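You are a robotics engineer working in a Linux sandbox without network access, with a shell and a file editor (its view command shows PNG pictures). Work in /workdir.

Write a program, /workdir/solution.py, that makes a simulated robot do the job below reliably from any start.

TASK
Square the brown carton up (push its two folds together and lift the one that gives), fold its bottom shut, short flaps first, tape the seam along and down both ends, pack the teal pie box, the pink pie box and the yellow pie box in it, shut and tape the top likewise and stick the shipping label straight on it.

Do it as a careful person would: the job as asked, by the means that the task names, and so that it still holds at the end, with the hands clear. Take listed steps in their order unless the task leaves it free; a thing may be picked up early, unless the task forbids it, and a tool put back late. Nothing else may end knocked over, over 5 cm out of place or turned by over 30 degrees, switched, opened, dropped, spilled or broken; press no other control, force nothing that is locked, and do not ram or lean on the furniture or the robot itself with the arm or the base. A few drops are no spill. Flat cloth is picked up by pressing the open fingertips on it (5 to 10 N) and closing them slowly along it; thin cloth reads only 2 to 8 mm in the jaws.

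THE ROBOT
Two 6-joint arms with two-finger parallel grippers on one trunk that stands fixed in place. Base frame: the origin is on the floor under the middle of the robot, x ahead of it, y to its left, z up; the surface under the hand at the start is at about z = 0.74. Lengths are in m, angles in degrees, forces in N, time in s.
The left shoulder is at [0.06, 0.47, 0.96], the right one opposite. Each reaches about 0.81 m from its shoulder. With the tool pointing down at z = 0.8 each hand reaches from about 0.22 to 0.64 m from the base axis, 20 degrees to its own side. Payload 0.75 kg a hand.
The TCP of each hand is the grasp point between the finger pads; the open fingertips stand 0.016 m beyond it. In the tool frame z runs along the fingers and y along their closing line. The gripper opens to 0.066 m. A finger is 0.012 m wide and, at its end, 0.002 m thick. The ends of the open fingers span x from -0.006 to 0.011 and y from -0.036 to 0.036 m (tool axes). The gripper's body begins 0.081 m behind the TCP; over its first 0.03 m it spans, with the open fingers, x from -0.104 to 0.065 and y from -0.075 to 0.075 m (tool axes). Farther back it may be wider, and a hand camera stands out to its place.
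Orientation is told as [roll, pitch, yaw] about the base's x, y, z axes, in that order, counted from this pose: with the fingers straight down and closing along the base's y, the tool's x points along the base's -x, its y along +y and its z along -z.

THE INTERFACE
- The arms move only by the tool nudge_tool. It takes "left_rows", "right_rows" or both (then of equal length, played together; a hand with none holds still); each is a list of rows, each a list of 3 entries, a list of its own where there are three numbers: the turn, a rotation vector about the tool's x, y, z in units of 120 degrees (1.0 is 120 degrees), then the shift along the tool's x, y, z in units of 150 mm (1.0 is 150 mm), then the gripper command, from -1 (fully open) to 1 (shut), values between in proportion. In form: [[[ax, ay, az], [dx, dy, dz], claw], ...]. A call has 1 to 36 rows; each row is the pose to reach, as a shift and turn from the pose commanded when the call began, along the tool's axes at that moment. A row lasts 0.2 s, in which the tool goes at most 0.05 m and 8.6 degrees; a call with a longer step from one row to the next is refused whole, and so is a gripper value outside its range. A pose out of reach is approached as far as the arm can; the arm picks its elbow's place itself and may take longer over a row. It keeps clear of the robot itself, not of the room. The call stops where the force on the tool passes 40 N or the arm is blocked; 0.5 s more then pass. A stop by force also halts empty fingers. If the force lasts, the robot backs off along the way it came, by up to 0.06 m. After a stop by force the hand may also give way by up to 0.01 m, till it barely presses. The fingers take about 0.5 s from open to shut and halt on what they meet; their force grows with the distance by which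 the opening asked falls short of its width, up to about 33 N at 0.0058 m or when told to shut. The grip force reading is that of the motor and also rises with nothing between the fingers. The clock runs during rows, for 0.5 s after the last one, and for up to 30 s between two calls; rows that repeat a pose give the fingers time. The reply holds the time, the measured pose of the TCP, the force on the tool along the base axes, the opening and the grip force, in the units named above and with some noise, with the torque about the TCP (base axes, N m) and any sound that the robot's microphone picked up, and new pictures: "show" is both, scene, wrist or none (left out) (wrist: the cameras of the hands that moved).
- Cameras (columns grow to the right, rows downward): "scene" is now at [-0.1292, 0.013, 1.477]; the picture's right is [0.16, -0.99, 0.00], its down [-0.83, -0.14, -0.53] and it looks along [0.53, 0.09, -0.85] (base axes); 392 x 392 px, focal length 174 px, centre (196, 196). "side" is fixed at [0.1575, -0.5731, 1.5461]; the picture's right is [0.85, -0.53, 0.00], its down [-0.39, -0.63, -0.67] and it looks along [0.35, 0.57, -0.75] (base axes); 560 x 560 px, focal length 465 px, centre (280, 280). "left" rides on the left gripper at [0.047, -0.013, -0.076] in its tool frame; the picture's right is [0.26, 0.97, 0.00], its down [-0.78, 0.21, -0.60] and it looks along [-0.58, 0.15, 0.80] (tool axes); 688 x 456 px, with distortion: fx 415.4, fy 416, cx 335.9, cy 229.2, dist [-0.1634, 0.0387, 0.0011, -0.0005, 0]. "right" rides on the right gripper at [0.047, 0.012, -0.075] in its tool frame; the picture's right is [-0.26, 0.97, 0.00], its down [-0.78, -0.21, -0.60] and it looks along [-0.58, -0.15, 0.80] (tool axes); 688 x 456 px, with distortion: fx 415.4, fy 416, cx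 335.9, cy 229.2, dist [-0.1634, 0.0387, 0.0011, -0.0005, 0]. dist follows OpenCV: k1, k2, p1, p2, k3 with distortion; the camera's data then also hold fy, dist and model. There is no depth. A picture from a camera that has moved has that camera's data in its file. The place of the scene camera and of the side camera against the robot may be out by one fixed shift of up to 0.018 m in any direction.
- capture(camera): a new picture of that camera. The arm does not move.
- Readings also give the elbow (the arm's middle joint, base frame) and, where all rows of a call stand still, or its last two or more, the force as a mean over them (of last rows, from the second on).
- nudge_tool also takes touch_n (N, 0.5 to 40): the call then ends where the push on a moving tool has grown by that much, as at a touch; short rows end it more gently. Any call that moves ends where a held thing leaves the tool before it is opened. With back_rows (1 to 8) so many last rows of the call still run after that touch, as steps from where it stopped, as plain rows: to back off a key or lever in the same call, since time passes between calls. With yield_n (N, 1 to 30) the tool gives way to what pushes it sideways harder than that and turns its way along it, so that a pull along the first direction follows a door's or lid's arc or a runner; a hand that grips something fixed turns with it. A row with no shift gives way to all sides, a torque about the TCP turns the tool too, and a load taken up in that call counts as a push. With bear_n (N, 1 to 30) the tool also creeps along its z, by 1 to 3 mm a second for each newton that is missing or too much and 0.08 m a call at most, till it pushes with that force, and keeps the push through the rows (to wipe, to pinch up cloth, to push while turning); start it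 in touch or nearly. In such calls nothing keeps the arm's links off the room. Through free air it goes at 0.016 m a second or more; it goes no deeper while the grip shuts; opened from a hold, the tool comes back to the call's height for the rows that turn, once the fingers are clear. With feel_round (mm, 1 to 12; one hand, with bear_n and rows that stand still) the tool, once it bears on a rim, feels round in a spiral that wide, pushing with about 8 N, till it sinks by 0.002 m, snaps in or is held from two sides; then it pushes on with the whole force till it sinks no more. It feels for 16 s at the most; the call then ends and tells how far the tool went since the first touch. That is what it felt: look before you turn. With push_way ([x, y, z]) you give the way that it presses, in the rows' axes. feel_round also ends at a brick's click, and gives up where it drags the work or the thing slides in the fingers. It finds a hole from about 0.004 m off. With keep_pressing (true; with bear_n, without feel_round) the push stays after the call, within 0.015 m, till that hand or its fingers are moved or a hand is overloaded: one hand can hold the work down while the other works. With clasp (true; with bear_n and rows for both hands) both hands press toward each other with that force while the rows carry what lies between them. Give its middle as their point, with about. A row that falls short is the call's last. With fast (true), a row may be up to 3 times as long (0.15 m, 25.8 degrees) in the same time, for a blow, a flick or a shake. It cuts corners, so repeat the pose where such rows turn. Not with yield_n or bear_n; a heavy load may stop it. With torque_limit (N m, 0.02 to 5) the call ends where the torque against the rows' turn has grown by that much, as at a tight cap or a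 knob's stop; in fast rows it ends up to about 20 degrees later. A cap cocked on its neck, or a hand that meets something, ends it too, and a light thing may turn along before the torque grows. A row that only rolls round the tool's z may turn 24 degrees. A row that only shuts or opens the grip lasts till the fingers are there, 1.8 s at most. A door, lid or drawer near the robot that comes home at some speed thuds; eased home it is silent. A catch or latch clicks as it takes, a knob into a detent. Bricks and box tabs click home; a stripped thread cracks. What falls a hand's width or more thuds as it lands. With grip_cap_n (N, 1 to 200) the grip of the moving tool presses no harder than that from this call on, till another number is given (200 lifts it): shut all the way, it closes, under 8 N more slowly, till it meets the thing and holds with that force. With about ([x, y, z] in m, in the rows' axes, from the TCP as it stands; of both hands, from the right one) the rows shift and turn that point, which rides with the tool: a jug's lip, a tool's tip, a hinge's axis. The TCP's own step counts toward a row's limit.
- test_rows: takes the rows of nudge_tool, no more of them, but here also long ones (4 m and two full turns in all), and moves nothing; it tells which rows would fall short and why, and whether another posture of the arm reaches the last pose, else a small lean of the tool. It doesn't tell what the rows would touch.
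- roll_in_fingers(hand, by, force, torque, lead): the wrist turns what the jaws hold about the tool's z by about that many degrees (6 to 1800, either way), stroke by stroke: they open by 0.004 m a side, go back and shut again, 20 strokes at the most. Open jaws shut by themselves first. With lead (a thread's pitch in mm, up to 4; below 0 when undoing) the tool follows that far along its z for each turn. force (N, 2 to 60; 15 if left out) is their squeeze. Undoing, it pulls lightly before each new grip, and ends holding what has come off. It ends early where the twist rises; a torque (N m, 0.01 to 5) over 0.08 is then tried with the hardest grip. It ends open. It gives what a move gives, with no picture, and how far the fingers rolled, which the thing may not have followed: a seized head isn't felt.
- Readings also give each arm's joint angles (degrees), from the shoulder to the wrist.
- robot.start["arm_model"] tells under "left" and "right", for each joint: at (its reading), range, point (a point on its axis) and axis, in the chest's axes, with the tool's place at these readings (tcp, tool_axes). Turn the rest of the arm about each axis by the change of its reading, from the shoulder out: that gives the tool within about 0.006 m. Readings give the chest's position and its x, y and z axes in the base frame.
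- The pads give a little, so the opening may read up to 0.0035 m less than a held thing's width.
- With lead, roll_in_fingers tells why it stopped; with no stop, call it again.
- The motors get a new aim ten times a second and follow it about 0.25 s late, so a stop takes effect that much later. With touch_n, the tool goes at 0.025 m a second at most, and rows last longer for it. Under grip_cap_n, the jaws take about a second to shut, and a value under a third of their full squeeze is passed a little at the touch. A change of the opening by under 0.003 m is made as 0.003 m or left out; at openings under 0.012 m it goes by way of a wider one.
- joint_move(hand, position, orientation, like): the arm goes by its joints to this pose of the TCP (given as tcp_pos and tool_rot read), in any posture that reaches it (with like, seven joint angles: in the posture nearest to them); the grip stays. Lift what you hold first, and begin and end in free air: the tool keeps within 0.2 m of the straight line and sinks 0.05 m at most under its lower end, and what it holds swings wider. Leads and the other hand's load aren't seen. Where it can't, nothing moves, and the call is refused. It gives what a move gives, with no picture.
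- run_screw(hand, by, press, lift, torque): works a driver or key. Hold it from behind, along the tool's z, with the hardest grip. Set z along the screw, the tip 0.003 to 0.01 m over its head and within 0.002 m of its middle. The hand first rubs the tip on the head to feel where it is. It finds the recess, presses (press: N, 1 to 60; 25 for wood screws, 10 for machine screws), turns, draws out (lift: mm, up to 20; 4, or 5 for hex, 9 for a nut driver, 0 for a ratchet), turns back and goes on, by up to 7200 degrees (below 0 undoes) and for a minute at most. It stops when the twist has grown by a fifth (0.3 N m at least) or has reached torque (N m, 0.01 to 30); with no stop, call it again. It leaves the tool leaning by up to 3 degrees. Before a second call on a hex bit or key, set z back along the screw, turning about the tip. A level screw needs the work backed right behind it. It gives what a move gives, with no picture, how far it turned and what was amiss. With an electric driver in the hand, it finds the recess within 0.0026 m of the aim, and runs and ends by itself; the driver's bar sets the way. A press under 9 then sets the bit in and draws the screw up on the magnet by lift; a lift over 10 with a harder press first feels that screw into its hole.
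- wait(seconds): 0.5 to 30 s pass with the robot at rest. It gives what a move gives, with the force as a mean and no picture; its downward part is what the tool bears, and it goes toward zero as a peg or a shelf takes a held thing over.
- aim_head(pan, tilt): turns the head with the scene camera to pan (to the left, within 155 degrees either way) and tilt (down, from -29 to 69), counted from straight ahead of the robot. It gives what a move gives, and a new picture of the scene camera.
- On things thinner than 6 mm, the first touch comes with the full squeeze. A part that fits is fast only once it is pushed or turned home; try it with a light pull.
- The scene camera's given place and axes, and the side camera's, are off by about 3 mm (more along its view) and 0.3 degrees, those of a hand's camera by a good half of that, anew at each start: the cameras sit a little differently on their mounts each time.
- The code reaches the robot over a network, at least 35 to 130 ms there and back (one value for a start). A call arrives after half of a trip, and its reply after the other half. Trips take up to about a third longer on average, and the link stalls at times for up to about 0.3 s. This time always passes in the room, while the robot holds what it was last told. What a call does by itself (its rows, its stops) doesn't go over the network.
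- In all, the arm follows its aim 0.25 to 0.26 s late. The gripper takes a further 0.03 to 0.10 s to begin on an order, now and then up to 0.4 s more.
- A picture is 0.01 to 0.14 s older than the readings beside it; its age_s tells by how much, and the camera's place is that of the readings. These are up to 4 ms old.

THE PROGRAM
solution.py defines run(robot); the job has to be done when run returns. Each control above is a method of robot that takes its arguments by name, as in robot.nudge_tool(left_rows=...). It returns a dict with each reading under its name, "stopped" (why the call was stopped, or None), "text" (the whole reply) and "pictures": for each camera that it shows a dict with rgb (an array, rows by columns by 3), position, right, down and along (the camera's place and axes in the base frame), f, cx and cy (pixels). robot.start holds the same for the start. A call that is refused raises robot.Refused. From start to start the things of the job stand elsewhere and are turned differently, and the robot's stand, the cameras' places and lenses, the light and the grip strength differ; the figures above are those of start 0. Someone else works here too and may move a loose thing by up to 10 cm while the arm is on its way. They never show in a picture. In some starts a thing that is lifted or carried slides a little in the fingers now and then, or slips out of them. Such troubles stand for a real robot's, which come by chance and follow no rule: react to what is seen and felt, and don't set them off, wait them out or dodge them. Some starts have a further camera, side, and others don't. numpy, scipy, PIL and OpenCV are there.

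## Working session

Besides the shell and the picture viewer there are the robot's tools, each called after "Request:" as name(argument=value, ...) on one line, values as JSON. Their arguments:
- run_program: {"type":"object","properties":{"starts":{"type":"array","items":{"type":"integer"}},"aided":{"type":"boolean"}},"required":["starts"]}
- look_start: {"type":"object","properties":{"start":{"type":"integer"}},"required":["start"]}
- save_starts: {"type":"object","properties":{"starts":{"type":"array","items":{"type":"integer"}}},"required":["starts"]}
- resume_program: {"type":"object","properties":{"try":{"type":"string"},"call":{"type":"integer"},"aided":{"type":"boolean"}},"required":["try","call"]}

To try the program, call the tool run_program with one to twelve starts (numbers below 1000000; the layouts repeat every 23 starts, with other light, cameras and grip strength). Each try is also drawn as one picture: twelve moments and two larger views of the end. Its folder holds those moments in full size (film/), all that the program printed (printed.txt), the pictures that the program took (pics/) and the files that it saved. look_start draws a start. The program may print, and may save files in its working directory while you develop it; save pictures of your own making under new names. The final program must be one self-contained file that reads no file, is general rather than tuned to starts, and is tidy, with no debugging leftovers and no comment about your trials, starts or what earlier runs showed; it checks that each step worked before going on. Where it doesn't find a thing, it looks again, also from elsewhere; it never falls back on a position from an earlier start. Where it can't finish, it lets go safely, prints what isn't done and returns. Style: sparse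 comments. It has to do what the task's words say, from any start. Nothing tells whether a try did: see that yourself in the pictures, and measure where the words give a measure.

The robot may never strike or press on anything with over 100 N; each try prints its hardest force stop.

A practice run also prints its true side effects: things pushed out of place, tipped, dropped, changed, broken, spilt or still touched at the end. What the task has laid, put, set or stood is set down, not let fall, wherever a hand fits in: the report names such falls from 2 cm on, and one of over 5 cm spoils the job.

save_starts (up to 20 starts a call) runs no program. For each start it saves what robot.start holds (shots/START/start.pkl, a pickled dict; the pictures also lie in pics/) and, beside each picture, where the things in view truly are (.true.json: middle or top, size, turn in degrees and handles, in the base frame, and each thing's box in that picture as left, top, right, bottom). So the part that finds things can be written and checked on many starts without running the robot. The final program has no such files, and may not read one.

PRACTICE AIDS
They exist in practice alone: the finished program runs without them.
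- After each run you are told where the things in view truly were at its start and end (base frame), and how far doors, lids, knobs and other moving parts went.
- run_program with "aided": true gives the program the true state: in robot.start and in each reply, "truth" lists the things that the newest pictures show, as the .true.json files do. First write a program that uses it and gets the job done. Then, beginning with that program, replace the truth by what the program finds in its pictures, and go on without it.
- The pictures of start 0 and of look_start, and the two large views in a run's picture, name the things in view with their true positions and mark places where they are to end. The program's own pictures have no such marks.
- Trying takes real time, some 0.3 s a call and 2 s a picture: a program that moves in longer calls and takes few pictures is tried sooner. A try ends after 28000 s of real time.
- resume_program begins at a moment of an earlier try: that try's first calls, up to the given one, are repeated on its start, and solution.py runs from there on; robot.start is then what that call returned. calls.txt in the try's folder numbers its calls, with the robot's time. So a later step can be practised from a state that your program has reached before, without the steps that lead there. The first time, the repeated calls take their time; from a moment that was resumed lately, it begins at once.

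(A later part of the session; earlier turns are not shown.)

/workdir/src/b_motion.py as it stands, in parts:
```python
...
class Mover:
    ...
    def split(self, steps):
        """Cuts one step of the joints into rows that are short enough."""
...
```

View /tmp/m.png

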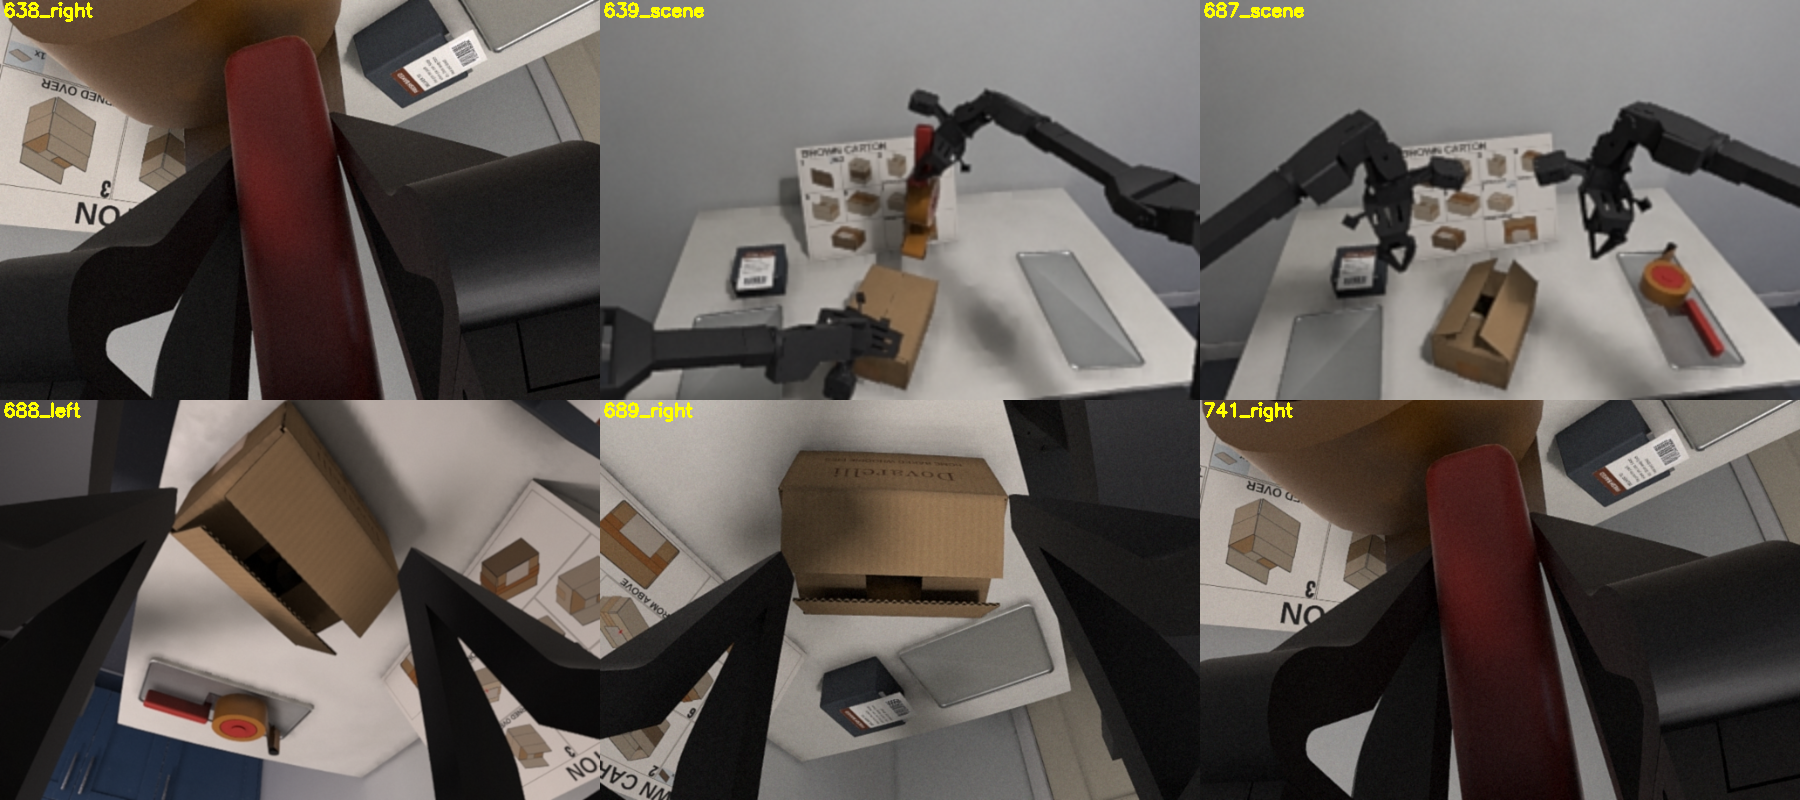

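Request:
run_program(starts=[114,115,116,117,118,119])

```text
start 114: the program ran to its end; ended at 1212 s after 711 calls; force stops 0; side effects: none; picture: runs/103_start114/film.png
truly, at the start (base frame, m): brown carton middle [0.465, -0.065, 0.742], turned -90.0 degrees; pie box middle [0.43, 0.125, 0.762], turned 0.0 degrees; brown carton inside top [0.42, -0.065, 0.818], turned -90.0 degrees; pie box middle [0.43, 0.205, 0.762], turned 0.0 degrees; pie box middle [0.43, 0.285, 0.762], turned 0.0 degrees; shipping label middle [0.62, 0.16, 0.815], turned -90.0 degrees; brown carton left bottom flap middle [0.38, -0.035, 0.748], turned to 0.0 degrees (shut 90.0, open 0.0); brown carton front bottom flap middle [0.376, -0.065, 0.742], turned to 0.0 degrees (shut 90.0, open 0.0); order tray middle [0.43, 0.205, 0.745], turned -90.0 degrees; brown carton left wall middle [0.465, -0.035, 0.748], turned to 2.0 degrees (shut 90.0, open 0.0); brown carton back bottom flap middle [0.376, -0.215, 0.751], turned to 0.0 degrees (shut 90.0, open 0.0); label feeder middle [0.646, 0.16, 0.777], turned -90.0 degrees; brown carton back wall middle [0.465, -0.215, 0.751], turned to 178.0 degrees (shut 90.0, open 0.0); brown carton left top flap middle [0.55, -0.035, 0.748], turned to 0.0 degrees (shut 90.0, open 0.0); brown carton front top flap middle [0.554, -0.065, 0.742], turned to 0.0 degrees (shut 90.0, open 0.0); brown carton back top flap middle [0.554, -0.215, 0.751], turned to 0.0 degrees (shut 90.0, open 0.0)
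truly, at the end (base frame, m): brown carton middle [0.359, -0.184, 0.792], turned 151.0 degrees; pie box middle [0.453, -0.156, 0.765], turned 63.0 degrees; brown carton inside top [0.396, -0.117, 0.748], turned 151.0 degrees; pie box middle [0.324, -0.079, 0.765], turned 64.0 degrees; pie box middle [0.391, -0.117, 0.761], turned 61.0 degrees; shipping label middle [0.409, -0.084, 0.845], turned -119.0 degrees; red tape gun middle [0.502, -0.47, 0.773], turned 0.0 degrees; tool tray middle [0.5, -0.47, 0.745], turned -90.0 degrees; brown carton front top flap middle [0.378, -0.15, 0.843], turned to 90.2 degrees (shut 90.0, open 0.0); brown carton left top flap middle [0.453, -0.15, 0.839], turned to 90.0 degrees (shut 90.0, open 0.0); order tray middle [0.43, 0.205, 0.745], turned -90.0 degrees; brown carton left wall middle [0.487, -0.167, 0.792], turned to 87.4 degrees (shut 90.0, open 0.0); brown carton right top flap middle [0.334, -0.08, 0.839], turned to 90.0 degrees (shut 90.0, open 0.0); brown carton back top flap middle [0.409, -0.08, 0.843], turned to 90.3 degrees (shut 90.0, open 0.0)
truly, parts that move: brown carton left bottom flap turns from 90 (shut) to 0 (open) degrees: 0 at the start, 0 to 124.6 on the way, 89.7 at the end; brown carton front bottom flap turns from 90 (shut) to 0 (open) degrees: 0 at the start, -1.2 to 90.3 on the way, 90 at the end; brown carton left wall turns from 90 (shut) to 0 (open) degrees: 2 at the start, 2 to 124.7 on the way, 87.4 at the end; brown carton back bottom flap turns from 90 (shut) to 0 (open) degrees: 0 at the start, -1.6 to 90.3 on the way, 90 at the end; brown carton back wall turns from 90 (shut) to 0 (open) degrees: 178 at the start, 55.3 to 178 on the way, 92.6 at the end; brown carton left top flap turns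 from 90 (shut) to 0 (open) degrees: 0 at the start, 0 to 126.8 on the way, 90 at the end; brown carton front top flap turns from 90 (shut) to 0 (open) degrees: 0 at the start, -50.5 to 90.3 on the way, 90.2 at the end; brown carton back top flap turns from 90 (shut) to 0 (open) degrees: 0 at the start, -2.8 to 90.3 on the way, 90.3 at the end
The carton is packed, taped and labelled.

start 115: the program ran to its end; ended at 1255 s after 715 calls; force stops 0; side effects: none; picture: runs/103_start115/film.png
truly, at the start (base frame, m): brown carton middle [0.454, -0.076, 0.742], turned -101.0 degrees; pie box middle [0.452, 0.135, 0.762], turned 7.0 degrees; brown carton inside top [0.41, -0.068, 0.818], turned -101.0 degrees; pie box middle [0.441, 0.214, 0.762], turned 7.0 degrees; pie box middle [0.431, 0.294, 0.762], turned 7.0 degrees; shipping label middle [0.629, 0.208, 0.815], turned -119.0 degrees; brown carton left bottom flap middle [0.376, -0.031, 0.748], turned to 0.0 degrees (shut 90.0, open 0.0); order tray middle [0.441, 0.214, 0.745], turned -83.0 degrees; brown carton front bottom flap middle [0.367, -0.06, 0.742], turned to 0.0 degrees (shut 90.0, open 0.0); brown carton back bottom flap middle [0.339, -0.208, 0.751], turned to 0.0 degrees (shut 90.0, open 0.0); brown carton left wall middle [0.46, -0.047, 0.748], turned to 2.0 degrees (shut 90.0, open 0.0); brown carton right bottom flap middle [0.338, -0.238, 0.744], turned to -0.0 degrees (shut 90.0, open 0.0); brown carton back wall middle [0.427, -0.224, 0.751], turned to 178.0 degrees (shut 90.0, open 0.0); brown carton right wall middle [0.421, -0.254, 0.744], turned to 2.0 degrees (shut 90.0, open 0.0); brown carton left top flap middle [0.543, -0.062, 0.748], turned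 to 0.0 degrees (shut 90.0, open 0.0); brown carton front top flap middle [0.542, -0.093, 0.742], turned to 0.0 degrees (shut 90.0, open 0.0)
truly, at the end (base frame, m): brown carton middle [0.362, -0.183, 0.792], turned 149.0 degrees; pie box middle [0.459, -0.159, 0.765], turned 57.0 degrees; brown carton inside top [0.401, -0.117, 0.748], turned 149.0 degrees; pie box middle [0.336, -0.072, 0.765], turned 62.0 degrees; pie box middle [0.401, -0.113, 0.762], turned 59.0 degrees; shipping label middle [0.416, -0.081, 0.845], turned -121.0 degrees; red tape gun middle [0.542, -0.497, 0.773], turned 24.0 degrees; tool tray middle [0.534, -0.495, 0.745], turned -66.0 degrees; brown carton front top flap middle [0.381, -0.15, 0.843], turned to 90.2 degrees (shut 90.0, open 0.0); brown carton left top flap middle [0.456, -0.151, 0.839], turned to 90.0 degrees (shut 90.0, open 0.0); order tray middle [0.441, 0.214, 0.745], turned -83.0 degrees; brown carton left wall middle [0.49, -0.169, 0.792], turned to 87.4 degrees (shut 90.0, open 0.0); brown carton back top flap middle [0.415, -0.08, 0.843], turned to 90.3 degrees (shut 90.0, open 0.0); brown carton right top flap middle [0.339, -0.079, 0.839], turned to 90.0 degrees (shut 90.0, open 0.0)
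truly, parts that move: brown carton left bottom flap turns from 90 (shut) to 0 (open) degrees: 0 at the start, 0 to 125.2 on the way, 89.7 at the end; brown carton front bottom flap turns from 90 (shut) to 0 (open) degrees: 0 at the start, -1.2 to 90.3 on the way, 90 at the end; brown carton back bottom flap turns from 90 (shut) to 0 (open) degrees: 0 at the start, -1.6 to 90.3 on the way, 90 at the end; brown carton left wall turns from 90 (shut) to 0 (open) degrees: 2 at the start, 2 to 124.1 on the way, 87.4 at the end; brown carton right bottom flap turns from 90 (shut) to 0 (open) degrees: -0 at the start, -0 to 105.4 on the way, 89.7 at the end; brown carton back wall turns from 90 (shut) to 0 (open) degrees: 178 at the start, 55.9 to 178 on the way, 92.6 at the end; brown carton right wall turns from 90 (shut) to 0 (open) degrees: 2 at the start, 2 to 124.1 on the way, 87.4 at the end; brown carton left top flap turns from 90 (shut) to 0 (open) degrees: 0 at the start, 0 to 125.4 on the way, 90 at the end
The carton is packed, taped and labelled.

start 116: the program ran to its end; ended at 1231 s after 708 calls; force stops 0; side effects: none; picture: runs/103_start116/film.png
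truly, at the start (base frame, m): brown carton middle [0.462, -0.149, 0.742], turned -88.0 degrees; pie box middle [0.403, 0.121, 0.762], turned -16.0 degrees; brown carton inside top [0.418, -0.151, 0.818], turned -88.0 degrees; pie box middle [0.425, 0.198, 0.762], turned -16.0 degrees; pie box middle [0.447, 0.275, 0.762], turned -16.0 degrees; shipping label middle [0.663, 0.133, 0.815], turned -123.0 degrees; order tray middle [0.425, 0.198, 0.745], turned -106.0 degrees; brown carton left bottom flap middle [0.376, -0.122, 0.748], turned to 0.0 degrees (shut 90.0, open 0.0); brown carton front bottom flap middle [0.373, -0.153, 0.742], turned to 0.0 degrees (shut 90.0, open 0.0); label feeder middle [0.684, 0.119, 0.777], turned -123.0 degrees; brown carton left wall middle [0.461, -0.119, 0.748], turned to 2.0 degrees (shut 90.0, open 0.0); brown carton back bottom flap middle [0.38, -0.302, 0.751], turned to 0.0 degrees (shut 90.0, open 0.0); brown carton right bottom flap middle [0.385, -0.332, 0.744], turned to -0.0 degrees (shut 90.0, open 0.0); brown carton back wall middle [0.468, -0.299, 0.751], turned to 178.0 degrees (shut 90.0, open 0.0); brown carton left top flap middle [0.546, -0.115, 0.748], turned to 0.0 degrees (shut 90.0, open 0.0); brown carton front top flap middle [0.551, -0.145, 0.742], turned to 0.0 degrees (shut 90.0, open 0.0)
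truly, at the end (base frame, m): brown carton middle [0.356, -0.178, 0.792], turned 149.0 degrees; pie box middle [0.452, -0.148, 0.765], turned -117.0 degrees; brown carton inside top [0.395, -0.112, 0.748], turned 149.0 degrees; pie box middle [0.325, -0.073, 0.765], turned -116.0 degrees; pie box middle [0.388, -0.114, 0.762], turned -118.0 degrees; shipping label middle [0.409, -0.078, 0.845], turned -122.0 degrees; red tape gun middle [0.545, -0.497, 0.773], turned 10.0 degrees; brown carton front top flap middle [0.376, -0.145, 0.843], turned to 90.2 degrees (shut 90.0, open 0.0); tool tray middle [0.546, -0.497, 0.745], turned -80.0 degrees; brown carton left top flap middle [0.451, -0.146, 0.839], turned to 90.0 degrees (shut 90.0, open 0.0); brown carton left wall middle [0.485, -0.164, 0.792], turned to 87.4 degrees (shut 90.0, open 0.0); order tray middle [0.425, 0.198, 0.745], turned -106.0 degrees; brown carton back top flap middle [0.409, -0.075, 0.843], turned to 90.3 degrees (shut 90.0, open 0.0); brown carton right top flap middle [0.334, -0.074, 0.839], turned to 90.0 degrees (shut 90.0, open 0.0)
truly, parts that move: brown carton left bottom flap turns from 90 (shut) to 0 (open) degrees: 0 at the start, 0 to 126.6 on the way, 89.7 at the end; brown carton front bottom flap turns from 90 (shut) to 0 (open) degrees: 0 at the start, -0.9 to 90.3 on the way, 90 at the end; brown carton left wall turns from 90 (shut) to 0 (open) degrees: 2 at the start, 2 to 125.7 on the way, 87.4 at the end; brown carton back bottom flap turns from 90 (shut) to 0 (open) degrees: 0 at the start, -1.7 to 90.3 on the way, 90 at the end; brown carton right bottom flap turns from 90 (shut) to 0 (open) degrees: -0 at the start, -0 to 110.6 on the way, 89.7 at the end; brown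 carton back wall turns from 90 (shut) to 0 (open) degrees: 178 at the start, 54.3 to 178 on the way, 92.6 at the end; brown carton left top flap turns from 90 (shut) to 0 (open) degrees: 0 at the start, 0 to 124.4 on the way, 90 at the end; brown carton front top flap turns from 90 (shut) to 0 (open) degrees: 0 at the start, -50.2 to 90.3 on the way, 90.2 at the end
The carton is packed, taped and labelled.

start 117: the program ran to its end; ended at 1211 s after 734 calls; force stops 0; side effects: none; picture: runs/103_start117/film.png
truly, at the start (base frame, m): brown carton middle [0.515, -0.115, 0.742], turned -90.0 degrees; pie box middle [0.532, 0.221, 0.762], turned 88.0 degrees; brown carton inside top [0.47, -0.115, 0.818], turned -90.0 degrees; pie box middle [0.452, 0.223, 0.762], turned 88.0 degrees; pie box middle [0.372, 0.225, 0.762], turned 88.0 degrees; shipping label middle [0.67, 0.11, 0.815], turned -90.0 degrees; brown carton left bottom flap middle [0.43, -0.085, 0.748], turned to 0.0 degrees (shut 90.0, open 0.0); order tray middle [0.452, 0.223, 0.745], turned -2.0 degrees; brown carton front bottom flap middle [0.426, -0.115, 0.742], turned to 0.0 degrees (shut 90.0, open 0.0); brown carton left wall middle [0.515, -0.085, 0.748], turned to 2.0 degrees (shut 90.0, open 0.0); brown carton back bottom flap middle [0.426, -0.265, 0.751], turned to 0.0 degrees (shut 90.0, open 0.0); brown carton right bottom flap middle [0.43, -0.295, 0.744], turned to -0.0 degrees (shut 90.0, open 0.0); brown carton back wall middle [0.515, -0.265, 0.751], turned to 178.0 degrees (shut 90.0, open 0.0); brown carton left top flap middle [0.6, -0.085, 0.748], turned to 0.0 degrees (shut 90.0, open 0.0); brown carton right wall middle [0.515, -0.295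, 0.744], turned to 2.0 degrees (shut 90.0, open 0.0); brown carton front top flap middle [0.604, -0.115, 0.742], turned to 0.0 degrees (shut 90.0, open 0.0)
truly, at the end (base frame, m): brown carton middle [0.357, -0.183, 0.792], turned 150.0 degrees; pie box middle [0.457, -0.157, 0.765], turned 60.0 degrees; brown carton inside top [0.395, -0.116, 0.748], turned 150.0 degrees; pie box middle [0.331, -0.083, 0.765], turned 64.0 degrees; pie box middle [0.395, -0.117, 0.762], turned 60.0 degrees; shipping label middle [0.408, -0.084, 0.845], turned -119.0 degrees; red tape gun middle [0.553, -0.515, 0.773], turned 2.0 degrees; brown carton front top flap middle [0.376, -0.15, 0.843], turned to 90.2 degrees (shut 90.0, open 0.0); tool tray middle [0.55, -0.52, 0.745], turned -90.0 degrees; brown carton left top flap middle [0.451, -0.15, 0.839], turned to 90.0 degrees (shut 90.0, open 0.0); order tray middle [0.452, 0.223, 0.745], turned -2.0 degrees; brown carton left wall middle [0.485, -0.167, 0.792], turned to 87.4 degrees (shut 90.0, open 0.0); brown carton back top flap middle [0.408, -0.08, 0.843], turned to 90.3 degrees (shut 90.0, open 0.0); brown carton right top flap middle [0.333, -0.08, 0.839], turned to 90.0 degrees (shut 90.0, open 0.0)
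truly, parts that move: brown carton left bottom flap turns from 90 (shut) to 0 (open) degrees: 0 at the start, -0.1 to 127.5 on the way, 89.7 at the end; brown carton front bottom flap turns from 90 (shut) to 0 (open) degrees: 0 at the start, -0.7 to 90.3 on the way, 90 at the end; brown carton left wall turns from 90 (shut) to 0 (open) degrees: 2 at the start, 2 to 125.6 on the way, 87.4 at the end; brown carton back bottom flap turns from 90 (shut) to 0 (open) degrees: 0 at the start, -1.6 to 90.3 on the way, 90 at the end; brown carton right bottom flap turns from 90 (shut) to 0 (open) degrees: -0 at the start, -0 to 107.1 on the way, 89.7 at the end; brown carton back wall turns from 90 (shut) to 0 (open) degrees: 178 at the start, 54.4 to 178 on the way, 92.6 at the end; brown carton left top flap turns from 90 (shut) to 0 (open) degrees: 0 at the start, 0 to 124.9 on the way, 90 at the end; brown carton right wall turns from 90 (shut) to 0 (open) degrees: 2 at the start, 2 to 125.6 on the way, 87.4 at the end
The carton is packed, taped and labelled.

start 118: the program ran to its end; ended at 371 s after 246 calls; force stops 0; side effects: none; picture: runs/103_start118/film.png
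truly, at the start (base frame, m): brown carton middle [0.476, -0.087, 0.742], turned -95.0 degrees; pie box middle [0.41, 0.128, 0.762], turned -12.0 degrees; brown carton inside top [0.432, -0.083, 0.818], turned -95.0 degrees; pie box middle [0.426, 0.206, 0.762], turned -12.0 degrees; pie box middle [0.443, 0.284, 0.762], turned -12.0 degrees; shipping label middle [0.652, 0.129, 0.815], turned -71.0 degrees; brown carton front bottom flap middle [0.388, -0.079, 0.742], turned to 0.0 degrees (shut 90.0, open 0.0); brown carton left bottom flap middle [0.394, -0.05, 0.748], turned to 0.0 degrees (shut 90.0, open 0.0); brown carton back bottom flap middle [0.376, -0.229, 0.751], turned to 0.0 degrees (shut 90.0, open 0.0); brown carton right bottom flap middle [0.377, -0.259, 0.744], turned to -0.0 degrees (shut 90.0, open 0.0); brown carton left wall middle [0.479, -0.057, 0.748], turned to 2.0 degrees (shut 90.0, open 0.0); brown carton back wall middle [0.464, -0.236, 0.751], turned to 178.0 degrees (shut 90.0, open 0.0); order tray middle [0.426, 0.206, 0.745], turned -102.0 degrees; brown carton right wall middle [0.462, -0.266, 0.744], turned to 2.0 degrees (shut 90.0, open 0.0); brown carton left top flap middle [0.563, -0.063, 0.748], turned to 0.0 degrees (shut 90.0, open 0.0); brown carton front top flap middle [0.565, -0.094, 0.742], turned to 0.0 degrees (shut 90.0, open 0.0)
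truly, at the end (base frame, m): brown carton middle [0.322, -0.07, 0.849], turned 6.0 degrees; pie box middle [0.41, 0.128, 0.762], turned -12.0 degrees; brown carton inside top [0.393, -0.017, 0.845], turned 6.0 degrees; pie box middle [0.426, 0.206, 0.762], turned -12.0 degrees; pie box middle [0.443, 0.284, 0.762], turned -12.0 degrees; shipping label middle [0.652, 0.129, 0.815], turned -71.0 degrees; brown carton right top flap middle [0.412, -0.146, 0.955], turned to 0.2 degrees (shut 90.0, open 0.0); brown carton front top flap middle [0.33, -0.158, 0.849], turned to -0.5 degrees (shut 90.0, open 0.0); red tape gun middle [0.55, -0.492, 0.773], turned -9.0 degrees; tool tray middle [0.551, -0.492, 0.745], turned -99.0 degrees; brown carton back top flap middle [0.483, -0.142, 0.848], turned to 1.2 degrees (shut 90.0, open 0.0); brown carton right wall middle [0.403, -0.061, 0.955], turned to 87.3 degrees (shut 90.0, open 0.0); order tray middle [0.426, 0.206, 0.745], turned -102.0 degrees; brown carton right bottom flap middle [0.394, 0.023, 0.956], turned to -0.7 degrees (shut 90.0, open 0.0)
truly, parts that move: brown carton front bottom flap turns from 90 (shut) to 0 (open) degrees: 0 at the start, 0 to 5.8 on the way, 0.3 at the end; brown carton left bottom flap turns from 90 (shut) to 0 (open) degrees: 0 at the start, 0 to 130.5 on the way, 67.8 at the end; brown carton back bottom flap turns from 90 (shut) to 0 (open) degrees: 0 at the start, -8.2 to 0.4 on the way, -0.7 at the end; brown carton right bottom flap turns from 90 (shut) to 0 (open) degrees: -0 at the start, -1.6 to 2.2 on the way, -0.7 at the end; brown carton left wall turns from 90 (shut) to 0 (open) degrees: 2 at the start, 2 to 124.6 on the way, 87.3 at the end; brown carton back wall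 turns from 90 (shut) to 0 (open) degrees: 178 at the start, 55.4 to 178 on the way, 92.7 at the end; brown carton right wall turns from 90 (shut) to 0 (open) degrees: 2 at the start, 2 to 124.6 on the way, 87.3 at the end; brown carton left top flap turns from 90 (shut) to 0 (open) degrees: 0 at the start, 0 to 1.2 on the way, 1.2 at the end
Trouble: the carton was not recognised.
Trouble: the carton was not recognised.
Trouble: the carton was not recognised.
Trouble: the carton was not recognised.
Trouble: the carton was not recognised.
Not done: square the carton up, shut and tape its bottom; stand the carton on its bottom; pack the pie boxes; shut and tape the top; stick the label on.

start 119: the program ran to its end; ended at 1221 s after 729 calls; force stops 0; side effects: none; picture: runs/103_start119/film.png
truly, at the start (base frame, m): brown carton middle [0.461, -0.075, 0.742], turned -87.0 degrees; pie box middle [0.454, 0.265, 0.762], turned 175.0 degrees; brown carton inside top [0.417, -0.078, 0.818], turned -87.0 degrees; pie box middle [0.447, 0.185, 0.762], turned 175.0 degrees; pie box middle [0.441, 0.106, 0.762], turned 175.0 degrees; shipping label middle [0.625, 0.059, 0.815], turned -72.0 degrees; brown carton left bottom flap middle [0.375, -0.05, 0.748], turned to 0.0 degrees (shut 90.0, open 0.0); brown carton front bottom flap middle [0.373, -0.081, 0.742], turned to 0.0 degrees (shut 90.0, open 0.0); order tray middle [0.447, 0.185, 0.745], turned 85.0 degrees; brown carton left wall middle [0.459, -0.045, 0.748], turned to 2.0 degrees (shut 90.0, open 0.0); brown carton back bottom flap middle [0.381, -0.23, 0.751], turned to 0.0 degrees (shut 90.0, open 0.0); brown carton right bottom flap middle [0.387, -0.26, 0.744],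 turned to -0.0 degrees (shut 90.0, open 0.0); brown carton back wall middle [0.47, -0.225, 0.751], turned to 178.0 degrees (shut 90.0, open 0.0); brown carton left top flap middle [0.544, -0.04, 0.748], turned to 0.0 degrees (shut 90.0, open 0.0); brown carton front top flap middle [0.55, -0.07, 0.742], turned to 0.0 degrees (shut 90.0, open 0.0); brown carton right wall middle [0.472, -0.255, 0.744], turned to 2.0 degrees (shut 90.0, open 0.0)
truly, at the end (base frame, m): brown carton middle [0.359, -0.189, 0.792], turned 151.0 degrees; pie box middle [0.459, -0.161, 0.765], turned 60.0 degrees; brown carton inside top [0.396, -0.122, 0.748], turned 151.0 degrees; pie box middle [0.329, -0.083, 0.765], turned 65.0 degrees; pie box middle [0.397, -0.12, 0.763], turned 61.0 degrees; shipping label middle [0.404, -0.088, 0.845], turned -126.0 degrees; red tape gun middle [0.459, -0.516, 0.773], turned -22.0 degrees; tool tray middle [0.457, -0.507, 0.745], turned -110.0 degrees; brown carton front top flap middle [0.377, -0.156, 0.843], turned to 90.2 degrees (shut 90.0, open 0.0); brown carton left top flap middle [0.452, -0.155, 0.839], turned to 90.0 degrees (shut 90.0, open 0.0); brown carton left wall middle [0.487, -0.171, 0.792], turned to 87.4 degrees (shut 90.0, open 0.0); order tray middle [0.447, 0.185, 0.745], turned 85.0 degrees; brown carton right top flap middle [0.333, -0.086, 0.839], turned to 90.0 degrees (shut 90.0, open 0.0); brown carton back top flap middle [0.408, -0.085, 0.843], turned to 90.3 degrees (shut 90.0, open 0.0)
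truly, parts that move: brown carton left bottom flap turns from 90 (shut) to 0 (open) degrees: 0 at the start, 0 to 126.2 on the way, 89.7 at the end; brown carton front bottom flap turns from 90 (shut) to 0 (open) degrees: 0 at the start, -0.9 to 90.3 on the way, 90 at the end; brown carton left wall turns from 90 (shut) to 0 (open) degrees: 2 at the start, 2 to 127 on the way, 87.4 at the end; brown carton back bottom flap turns from 90 (shut) to 0 (open) degrees: 0 at the start, -1.6 to 90.3 on the way, 90 at the end; brown carton right bottom flap turns from 90 (shut) to 0 (open) degrees: -0 at the start, -0.3 to 107.8 on the way, 89.7 at the end; brown carton back wall turns from 90 (shut) to 0 (open) degrees: 178 at the start, 53 to 178 on the way, 92.6 at the end; brown carton left top flap turns from 90 (shut) to 0 (open) degrees: 0 at the start, 0 to 128.1 on the way, 90 at the end; brown carton front top flap turns from 90 (shut) to 0 (open) degrees: 0 at the start, -50.5 to 90.3 on the way, 90.2 at the end
Trouble: a move was stopped: stopped in row 4 (left hand): the held thing left the tool; the commanded pose is now the measured one.
The carton is packed, taped and labelled.
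```

```bash
cd /workdir; mkdir -p saved && cp -r runs/103_start118/pics saved/118_pics && cp -r runs/103_start118/film saved/118_film && cp -r runs/103_start119/pics saved/119_pics; ls runs/103_start118/pics/*.png | xargs -n1 basename | sort -n | tr '\n' ' '; echo; ls runs/103_start119/pics/*.png | xargs -n1 basename | sort -n | awk -F_ '$1>380' | tr '\n' ' '; ls runs/103_start118/film; cat src/i_fold.py | sed -n 1,175p
```

```text
000_left.png 000_right.png 000_scene.png 000_side.png 006_scene.png 007_scene.png 011_left.png 014_left.png 018_left.png 021_left.png 025_left.png 029_left.png 032_left.png 038_right.png 041_right.png 045_right.png 049_right.png 052_right.png 056_right.png 060_right.png 063_scene.png 065_right.png 068_left.png 070_left.png 074_scene.png 086_scene.png 087_left.png 088_right.png 097_scene.png 135_scene.png 136_left.png 137_right.png 140_scene.png 152_scene.png 153_left.png 154_right.png 156_scene.png 160_scene.png 161_right.png 180_scene.png 181_left.png 182_right.png 186_scene.png 198_scene.png 199_left.png 200_right.png 202_scene.png 229_scene.png 230_left.png 231_right.png 233_scene.png 253_scene.png 254_left.png 255_right.png 258_scene.png 259_left.png 260_right.png 263_scene.png 264_left.png 265_right.png 268_scene.png 269_left.png 270_right.png 273_scene.png 274_left.png 275_right.png 
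381_left.png 383_scene.png 394_scene.png 395_left.png 396_right.png 398_scene.png 417_scene.png 418_left.png 419_right.png 421_left.png 423_left.png 435_scene.png 436_left.png 437_right.png 440_scene.png 441_left.png 442_right.png 444_left.png 446_left.png 448_left.png 456_scene.png 470_scene.png 471_left.png 472_right.png 474_left.png 476_left.png 478_left.png 484_scene.png 496_scene.png 497_left.png 498_right.png 500_left.png 502_scene.png 510_left.png 512_left.png 520_scene.png 531_scene.png 532_left.png 533_right.png 536_scene.png 537_left.png 538_right.png 540_scene.png 558_scene.png 559_left.png 560_right.png 562_scene.png 571_scene.png 572_left.png 573_right.png 576_scene.png 586_scene.png 587_left.png 588_right.png 590_scene.png 611_scene.png 612_left.png 625_scene.png 626_right.png 628_right.png 630_right.png 640_right.png 641_scene.png 642_scene.png 686_right.png 689_scene.png 690_left.png 691_right.png 693_right.png 696_scene.png 697_left.png 698_right.png 700_left.png 710_scene.png 711_right.png 713_scene.png 736_scene.png 737_left.png 738_right.png 763_scene.png 764_left.png 765_right.png 00_0s.png
01_27s.png
02_53s.png
03_87s.png
04_115s.png
05_153s.png
06_183s.png
07_232s.png
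08_284s.png
09_344s.png
10_353s.png
11_371s.png
# ---------------------------------------------------------------- folding the flaps

WORK = 0.397, -0.114, 150
FOLDED = 30
CLASP_LEVEL = TABLE + 0.088


def short_push(carton, end, angle, far, lean, side, gap=0.0, force=0.0, radius=None):
    """The shut fingers on the outside of a short flap: end is 1 for the left one and -1 for the right one."""
    out = carton.a * end
    edge, normal = flap_axes(out, angle)
    radius = radius or np.interp(angle, (50, 100, 135), (0.064, 0.045, 0.035))
    hinge = carton.at(end * LONG / 2 - far * cos(carton.corner), far, -0.004)
    R = about(-carton.a, side) @ leaning(np.interp(angle, (0, 60, 130), lean), bearing(-out), flip=-end)
    return tip(hinge + edge * radius + normal * (BOARD + 0.002 + gap), R, 0, -normal * force)


def squared_about(carton, side):
    """The carton with right corners and its far or near wall left in place."""
    return carton.like(*carton.at(-side * SHORT / 2 * cos(carton.corner))[:2], carton.yaw, 90)


def fold_left_short(bot):
    """The right hand holds the far wall while the left one squares the corners and folds the left flap."""
    carton = bot.carton
    square = squared_about(carton, 1)
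    pinch(bot, 'right', flap_pinch(carton, 1, along=-0.05, lean=-16))
    hold = bot.right.aim

    def push(angle, far=0.058, **how):
        return short_push(square, 1, angle, far, (35, 28, 16), 24, **how)

    start = push(0, -0.055, gap=0.02 + SHORT * max(0, cos(carton.corner)), radius=0.01)
    bot.travel('left', start.up(0.1), [push(angle) for angle in range(0, 140, 20)])
    bot.go(left=start)
    bot.go(step=0.008, hold=1, left=push(0, -0.055, gap=-0.003, force=0.5, radius=0.01))
    bot.go(left=push(0, -0.055, gap=0.025, radius=0.01))
    bot.go(left=push(0, gap=0.025))
    bot.settle('left')
    bot.go(step=0.008, left=push(0))
    angles = np.arange(2, 137, 4)
    bot.follow(left=[push(angle, force=2) for angle in angles],
               right=[hold.pushing(square.a * np.interp(angle, (0, 10, 100, 130), (0, 2, 2, 0))) for angle in angles])
    bot.follow(left=[push(angle) for angle in range(130, 45, -8)], right=[hold])
    bot.carton = square.with_flaps(left=66)
    bot.withdraw(0.04, left=0.04 * square.a - 0.02 * square.far + 0.04 * Z)
    let_go(bot, 'right')
    look(bot, *HANDS)


def fold_right_short(bot):
    """The left hand holds the near wall while the right one folds the right flap."""
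    carton = bot.carton
    pinch(bot, 'left', flap_pinch(carton, -1, along=0.065, lean=30, flip=1))
    hold = bot.left.aim

    def push(angle, **how):
        return short_push(carton, -1, angle, np.interp(angle, (70, 115), (-0.035, 0.015)), (30, 25, 16),
                          np.interp(angle, (70, 120), (0, 12)), **how)

    bot.travel('right', push(0, gap=0.03).up(0.05), [push(angle) for angle in range(0, 130, 20)])
    bot.go(right=push(0, gap=0.03))
    bot.go(step=0.008, right=push(0))
    angles = np.arange(4, 122, 4)
    bot.follow(right=[push(angle, force=min(4, 1 + angle / 4)) for angle in angles],
               left=[hold.pushing(-carton.a * np.interp(angle, (0, 30, 60, 100), (1, 4.5, 4, 0))) for angle in angles])
    bot.follow(right=[push(angle) for angle in range(116, 40, -8)], left=[hold])
    bot.carton = carton.with_flaps(right=53)
    bot.withdraw(right=ZERO)
    let_go(bot, 'left')
    look(bot, *HANDS)


def fold_bottom_shorts(bot):
    for flap, fold in ((LEFT, fold_left_short), (RIGHT, fold_right_short)):
        if bot.carton.flaps[flap] < FOLDED:
            bot.carton = bot.carton.facing(90)
            if not near_to(bot.carton, upturned(bot), (0.025, 0.025, 12)):
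                slide(bot, upturned(bot))
            fold(bot)
            need(bot.carton.flaps[flap] >= FOLDED, 'a short flap did not stay folded')


def fold_top_shorts(bot):
    """Both hands fold the short flaps at once, so that their pushes cancel."""
    carton = bot.carton
    if min(carton.flaps[LEFT], carton.flaps[RIGHT]) >= FOLDED:
        return

    def push(angle, **how):
        sides = {'left': (1, np.interp(angle, (60, 120), (0, 10))), 'right': (-1, np.interp(angle, (60, 120), (20, 10)))}
        return {name: short_push(carton, end, angle, 0, (28, 25, 18), side, **how) for name, (end, side) in sides.items()}

    def play(steps):
        bot.follow(**{name: [step[name] for step in steps] for name in HANDS})

    for name, aim in push(0, gap=0.025).items():
        bot.travel(name, aim.up(0.05), [push(angle)[name] for angle in range(0, 140, 20)])
    still_there(bot)
    bot.go(**push(0, gap=0.025))
    bot.go(step=0.008, **push(0))
    play([push(angle, force=min(3, 1 + angle / 4)) for angle in range(2, 132, 4)])
    play([push(angle) for angle in range(126, 50, -8)])
    bot.carton = carton.with_flaps(left=66, right=66)
    bot.withdraw(0.08, left=ZERO, right=ZERO)
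    look(bot, *HANDS)
    need(min(bot.carton.flaps[LEFT], bot.carton.flaps[RIGHT]) >= FOLDED, 'the short flaps did not stay folded')


def clasp(x, y, z, line, turn, dip, gap=0.0, force=5.0):
    """Both open grippers astride opposite upright edges; line runs from the right hand to the left one."""
    spun = about(heading(line), turn)
    aims = []
    for side in (1, -1):
        out = heading(line) * side
        R = frame(-out * cos(dip) - spun[:, 2] * sin(dip), -spun @ heading(line + 90))
        corner = (-0.004 if R[:, 0] @ out > 0 else 0.006) * min(1, abs(dip) / 9)
        aims.append(tip(np.array([x, y, z]) + out * (0.105 + gap), R, 0.066, -out * force, x=corner))
    return tuple(aims)


def between_hands(bot, keys, result):
    """Clasps the carton where it stands, carries it through the keys and lets go."""
    carton = bot.carton
    keys = [(carton.x, carton.y, CLASP_LEVEL, carton.yaw - 28, 0, 33), *keys]
    paths = dict(zip(HANDS, zip(*sweep_of(clasp, keys, 0.01, 4))))

    def both(key, gap=0.0, force=0.0):
        return dict(zip(HANDS, clasp(*key, gap, force)))

    for name, aim in both(keys[0], 0.02).items():
        bot.travel(name, aim.up(0.13), paths[name])
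    still_there(bot)
    bot.go(**both(keys[0], 0.02))
    bot.go(step=0.015, **both(keys[0], 0.006))
    bot.settle(*HANDS)
    bot.left.firm = bot.right.firm = True
    try:
        bot.go(hold=2, **both(keys[0], force=5))
        bot.follow(**paths)
        bot.go(hold=1, **both(keys[-1]))
    finally:
        bot.left.firm = bot.right.firm = False
    bot.carton = result
    bot.go(**both(keys[-1], 0.05))
    bot.withdraw(0.11, left=ZERO, right=ZERO)
    look(bot, *HANDS, also=[carton])


def bring_to_work(bot):
    """Puts the carton where it is shut, taped and labelled."""
    for _ in range(3):
        carton = bot.carton = bot.carton.facing(WORK[2] - 20)
        folded = max(carton.flaps[FAR], carton.flaps[NEAR]) > FOLDED
        if near_to(carton, WORK, (0.016, 0.016, 7) if folded else (0.01, 0.01, 5)):
            return
        if folded:
            between_hands(bot, [(*WORK[:2], CLASP_LEVEL, WORK[2] - 28, 0, 33)], carton.like(*WORK))
        else:
            slide(bot, WORK)
    need(near_to(bot.carton, WORK, (0.02, 0.02, 8)), 'the carton could not be slid into place')


def near_sweep(carton, angle, gap=0.0, force=0.0):
    """One finger of the left hand on the near flap; once that is shut, the other one rests on the far flap."""
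    w = 0.034
    edge, normal = flap_axes(-carton.far, angle)
    spot = carton.at(0.05, w / 2 - SHORT / 2, 0.004) + edge * (SHORT - w) / 2 + normal * (BOARD + gap)
    return tip(spot, leaning(45, carton.yaw + 180, True, -1), w, -normal * force)


def hold_flaps(bot):
    """The left hand sweeps the near flap shut and stays on both long flaps."""
    carton = bot.carton
    near = min(carton.flaps[NEAR], 89)
```

View /workdir/runs/103_start118/film.png

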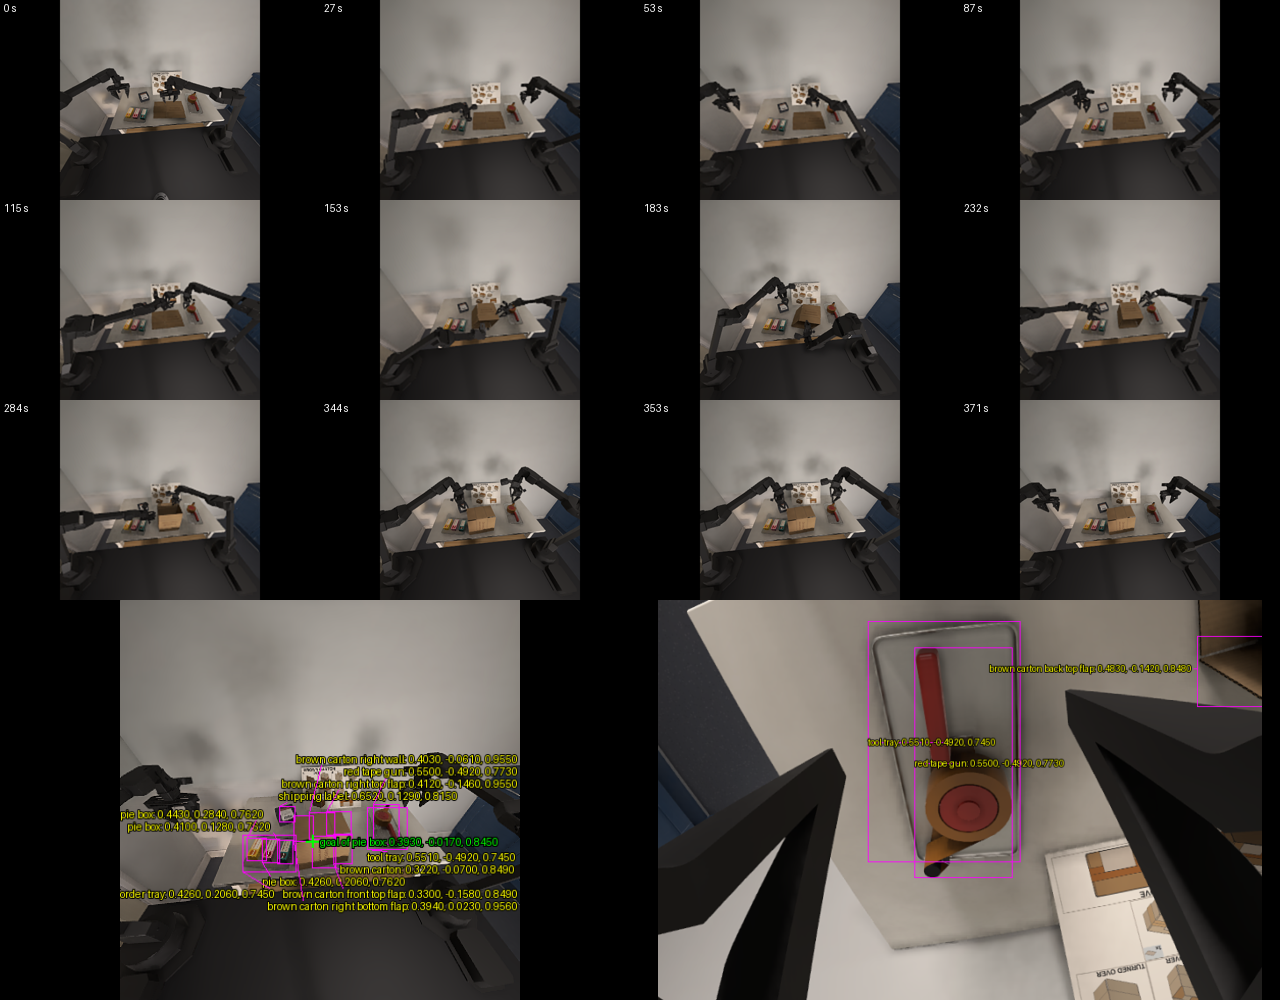

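```bash
cd /workdir && sed -n '200,232p' runs/103_start118/calls.txt | tr '\n' ';'; cat dev/raw.py; sed -n '/^def flap_pinch/,/^def upturned/p' src/h_square.py | head -120; python3 - <<'EOF'
import cv2,numpy as np
d='runs/103_start118/pics/'
I=[]
for n in '229_scene 230_left 231_right 233_scene 253_scene 255_right'.split():
    im=cv2.imread(d+n+'.png'); im=cv2.resize(im,(600,400)) if 'scene' not in n else cv2.resize(im[110:290,70:340],(600,400)); cv2.putText(im,n,(3,16),0,.6,(0,255,255),2); I.append(im)
cv2.imwrite('/tmp/m.png',np.vstack([np.hstack(I[:3]),np.hstack(I[3:])]))
EOF
```

```text
200 310.3 s capture;201 310.4 s capture;202 312.7 s nudge_tool;203 312.7 s capture;204 313.5 s nudge_tool;205 314.9 s nudge_tool;206 315.8 s nudge_tool;207 316.8 s nudge_tool;208 317.8 s nudge_tool;209 319.4 s nudge_tool;210 323.2 s nudge_tool;211 324.1 s nudge_tool;212 325.5 s nudge_tool;213 332.1 s nudge_tool;214 334.8 s nudge_tool;215 335.6 s nudge_tool;216 336.3 s nudge_tool;217 337.5 s nudge_tool;218 338.7 s nudge_tool;219 339.6 s nudge_tool;220 341.3 s nudge_tool;221 344.3 s nudge_tool;222 344.4 s capture;223 344.4 s capture;224 344.5 s capture;225 347.5 s nudge_tool;226 348.5 s nudge_tool;227 348.6 s capture;228 348.6 s capture;229 348.7 s capture;230 351.5 s nudge_tool;231 352.5 s nudge_tool;232 352.6 s capture;import numpy as np
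from scipy.spatial.transform import Rotation as Ro
class Raw:
    def __init__(s,robot): s.r=robot; s.last=robot.start
    def R(s,h): return Ro.from_euler('xyz',s.last[h+'_tool_rot'],degrees=True).as_matrix()@np.diag([-1.,1,-1])
    def mv(s,h,d,w,n=3,hold=1,turn=(0,0,0),**k):
        R=s.R(h); v=R.T@np.array(d)/1000/.15; t=R.T@np.array(turn)/120
        s.last=s.r.nudge_tool(**{h+'_rows':[[(t*min(1,i/n)).tolist(),(v*min(1,i/n)).tolist(),1-w/33] for i in range(1,n+1+hold)]},**k)
        s.show(h,(d,w))
    def show(s,h,what=''):
        T={t['name']:t for t in s.r.capture(camera='scene')['truth']}; f=T.get('brown carton front bottom flap',{})
        print(what,s.last[h+'_tcp_pos'],s.last[h+'_width'],s.last[h+'_wrist_force'],f.get('centre'),f.get('now'))
def flap_pinch(carton, side, angle=None, along=0.0, lean=0, flip=-1, F=ZERO):
    """The jaws round a long flap of the standing carton: side is 1 for the far one and -1 for the near one."""
    if angle is None:
        angle = carton.flaps[FAR if side > 0 else NEAR]
    edge, normal = flap_axes(carton.far * side, angle)
    hinge = carton.at(along - side * SHORT / 2 * cos(carton.corner), side * SHORT / 2 * sin(carton.corner))
    R = frame(-edge * cos(lean) - carton.a * sin(lean), flip * side * normal)
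    return Aim(hinge + edge * 0.055 + normal * BOARD / 2, R, 0, F)


def hinge_pinch(x, y, z, yaw, turn):
    """The jaws round a flap whose hinge has its middle at (x, y, z); the flap is level at turn 0 and upright at 90."""
    a = heading(yaw)
    inward = about(a, turn) @ heading(yaw - 90)
    return Aim(np.array([x, y, z]) - inward * 0.056, frame(inward * cos(16) + a * sin(16), np.cross(a, inward)), 0)


def upper_hinge(lying):
    middle = lying.centre - lying.away * HEIGHT / 2 + Z * (SHORT * sin(lying.corner) + BOARD) / 2
    return (*middle, lying.yaw + 180, 0)


def pinch(bot, name, aim, then=(), check=True):
    ready = aim.pushing().opened(0.04)
    bot.travel(name, ready.back(0.06).up(0.03), [aim, *then])
    if check:
        still_there(bot)
    bot.go(**{name: ready.back(0.056)})
    bot.go(step=0.015, **{name: ready})
    bot.settle(name)
    bot.grip(name, 0, 3, grip_cap_n=200)
    need(0.001 < bot.hands[name].width < 0.006, 'the fingers missed the flap')


def let_go(bot, name):
    hand = bot.hands[name]
    bot.go(hold=1, **{name: hand.aim.pushing().opened(0.025)})
    bot.go(**{name: hand.aim.back(0.06)})


def slide(bot, goal, grasp=partial(flap_pinch, side=-1), via=()):
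    """Drags the carton to the goal (x, y, yaw); grasp(carton) is the right hand's aim."""
    carton = bot.carton
    path = sweep_of(lambda *place: grasp(carton.like(*place)), [carton.values[:3], *via, goal], 0.012, 4)
    pinch(bot, 'right', grasp(carton), path)
    bot.follow(right=path)
    bot.settle('right', within=0.002, limit=0.03)
    bot.carton = carton.like(*goal)
    let_go(bot, 'right')
    look(bot, *HANDS)


def near_to(carton, goal, within):
    return (abs(np.subtract(carton.values[:3], goal)) < within).all()


# ---------------------------------------------------------------- squaring up

def flat_place(bot):
    """Where both hands can work on the flat carton; it is turned and shifted as far as the feeder makes it."""
    for y in np.arange(-0.075, -0.12, -0.002):
        turn = np.interp(y, (-0.081, -0.075), (9, 0))
        place = np.array([max(0.486 - 0.001 * turn, bot.edge + 0.152), y, -90 - turn])
        if clearance((np.concatenate(FLAT.shape(place)), 0), bot.things['feeder']) > 0.005:
            break
    return place


def drag_flat(bot):
    """Slides the flat carton into place under the fingertips."""
    goal = flat_place(bot)

    def finger(hand, along, lean, *place):
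        spot = Lying(*place, 2).at(0, along, np.interp(along, (0, SHORT), (0.008, 0.013)))
        return tip(spot, leaning(lean, bearing(spot - hand.arm.shoulder), True), 0, -2.5 * Z)

    for _ in range(4):
        start = np.array(bot.carton.values[:3])
        if near_to(bot.carton, goal + [0, 0.003, 0], (0.008, 0.009, 4)):
            return
        leans = [lean for lean in range(10, 50, 4)
                 if all(bot.left.reaches(finger(bot.left, 0.03, lean, *place).up(0.02), 0.2) for place in (start, goal))]
        if leans:
            spots = {'left': (bot.left, 0.03, leans[0]), 'right': (bot.right, 0.27, 15 if start[0] > 0.44 else 2)}
        else:
            spots = {'right': (bot.right, 0.18, 25 if start[0] > 0.44 else 10)}
        end = goal if leans else np.r_[goal[:2], start[2]]

        def fingers(*place):
            return tuple(finger(*spot, *place) for spot in spots.values())

        aims = dict(zip(spots, fingers(*start)))
        for name, aim in aims.items():
            bot.travel(name, aim.pushing().up(0.05 + SHORT * sin(bot.carton.corner)).back(0.02))
        still_there(bot)
        bot.go(**{name: aim.pushing().up(0.015) for name, aim in aims.items()})
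        offsets = bot.touch(**aims)
        paths = zip(*sweep_of(fingers, [start, end], 0.008))
        bot.follow(**{name: [aim.moved(offset) for aim in path] for name, offset, path in zip(spots, offsets, paths)})
        bot.settle(*spots, within=0.003, limit=0.04)
        bot.carton = Lying(*end, 2)
        bot.withdraw(0.05, **{name: 0.015 * Z for name in spots})
        look(bot, *HANDS)
    raise Trouble('the flat carton could not be slid into place')


def lift_fold(bot):
    """Holds the lower layer by the strip that sticks out from under the upper one, and lifts the right fold."""
    flat = bot.carton

    def holder(away, height, F=ZERO):
        return tip(flat.at(away, min(0.112, flat.y + 0.19), height + 0.0015), flat.axes @ leaning(48, -5, flip=-1), 0, F)

    def beside(away, along, height, F=ZERO):
        return tip(flat.at(away, along, height + 0.0015), flat.axes @ leaning(45, 90), 0.06, F, y=-0.03)

    def off_gun(away):
        hand = bot.right.balls(bot.right.posture(beside(away, 0.38, 0)))
        return min(0.012, clearance(hand, bot.things['gun']), clearance((flat.at(away, 0.39, 0), 0), tray_blocks(bot.gun)))
```

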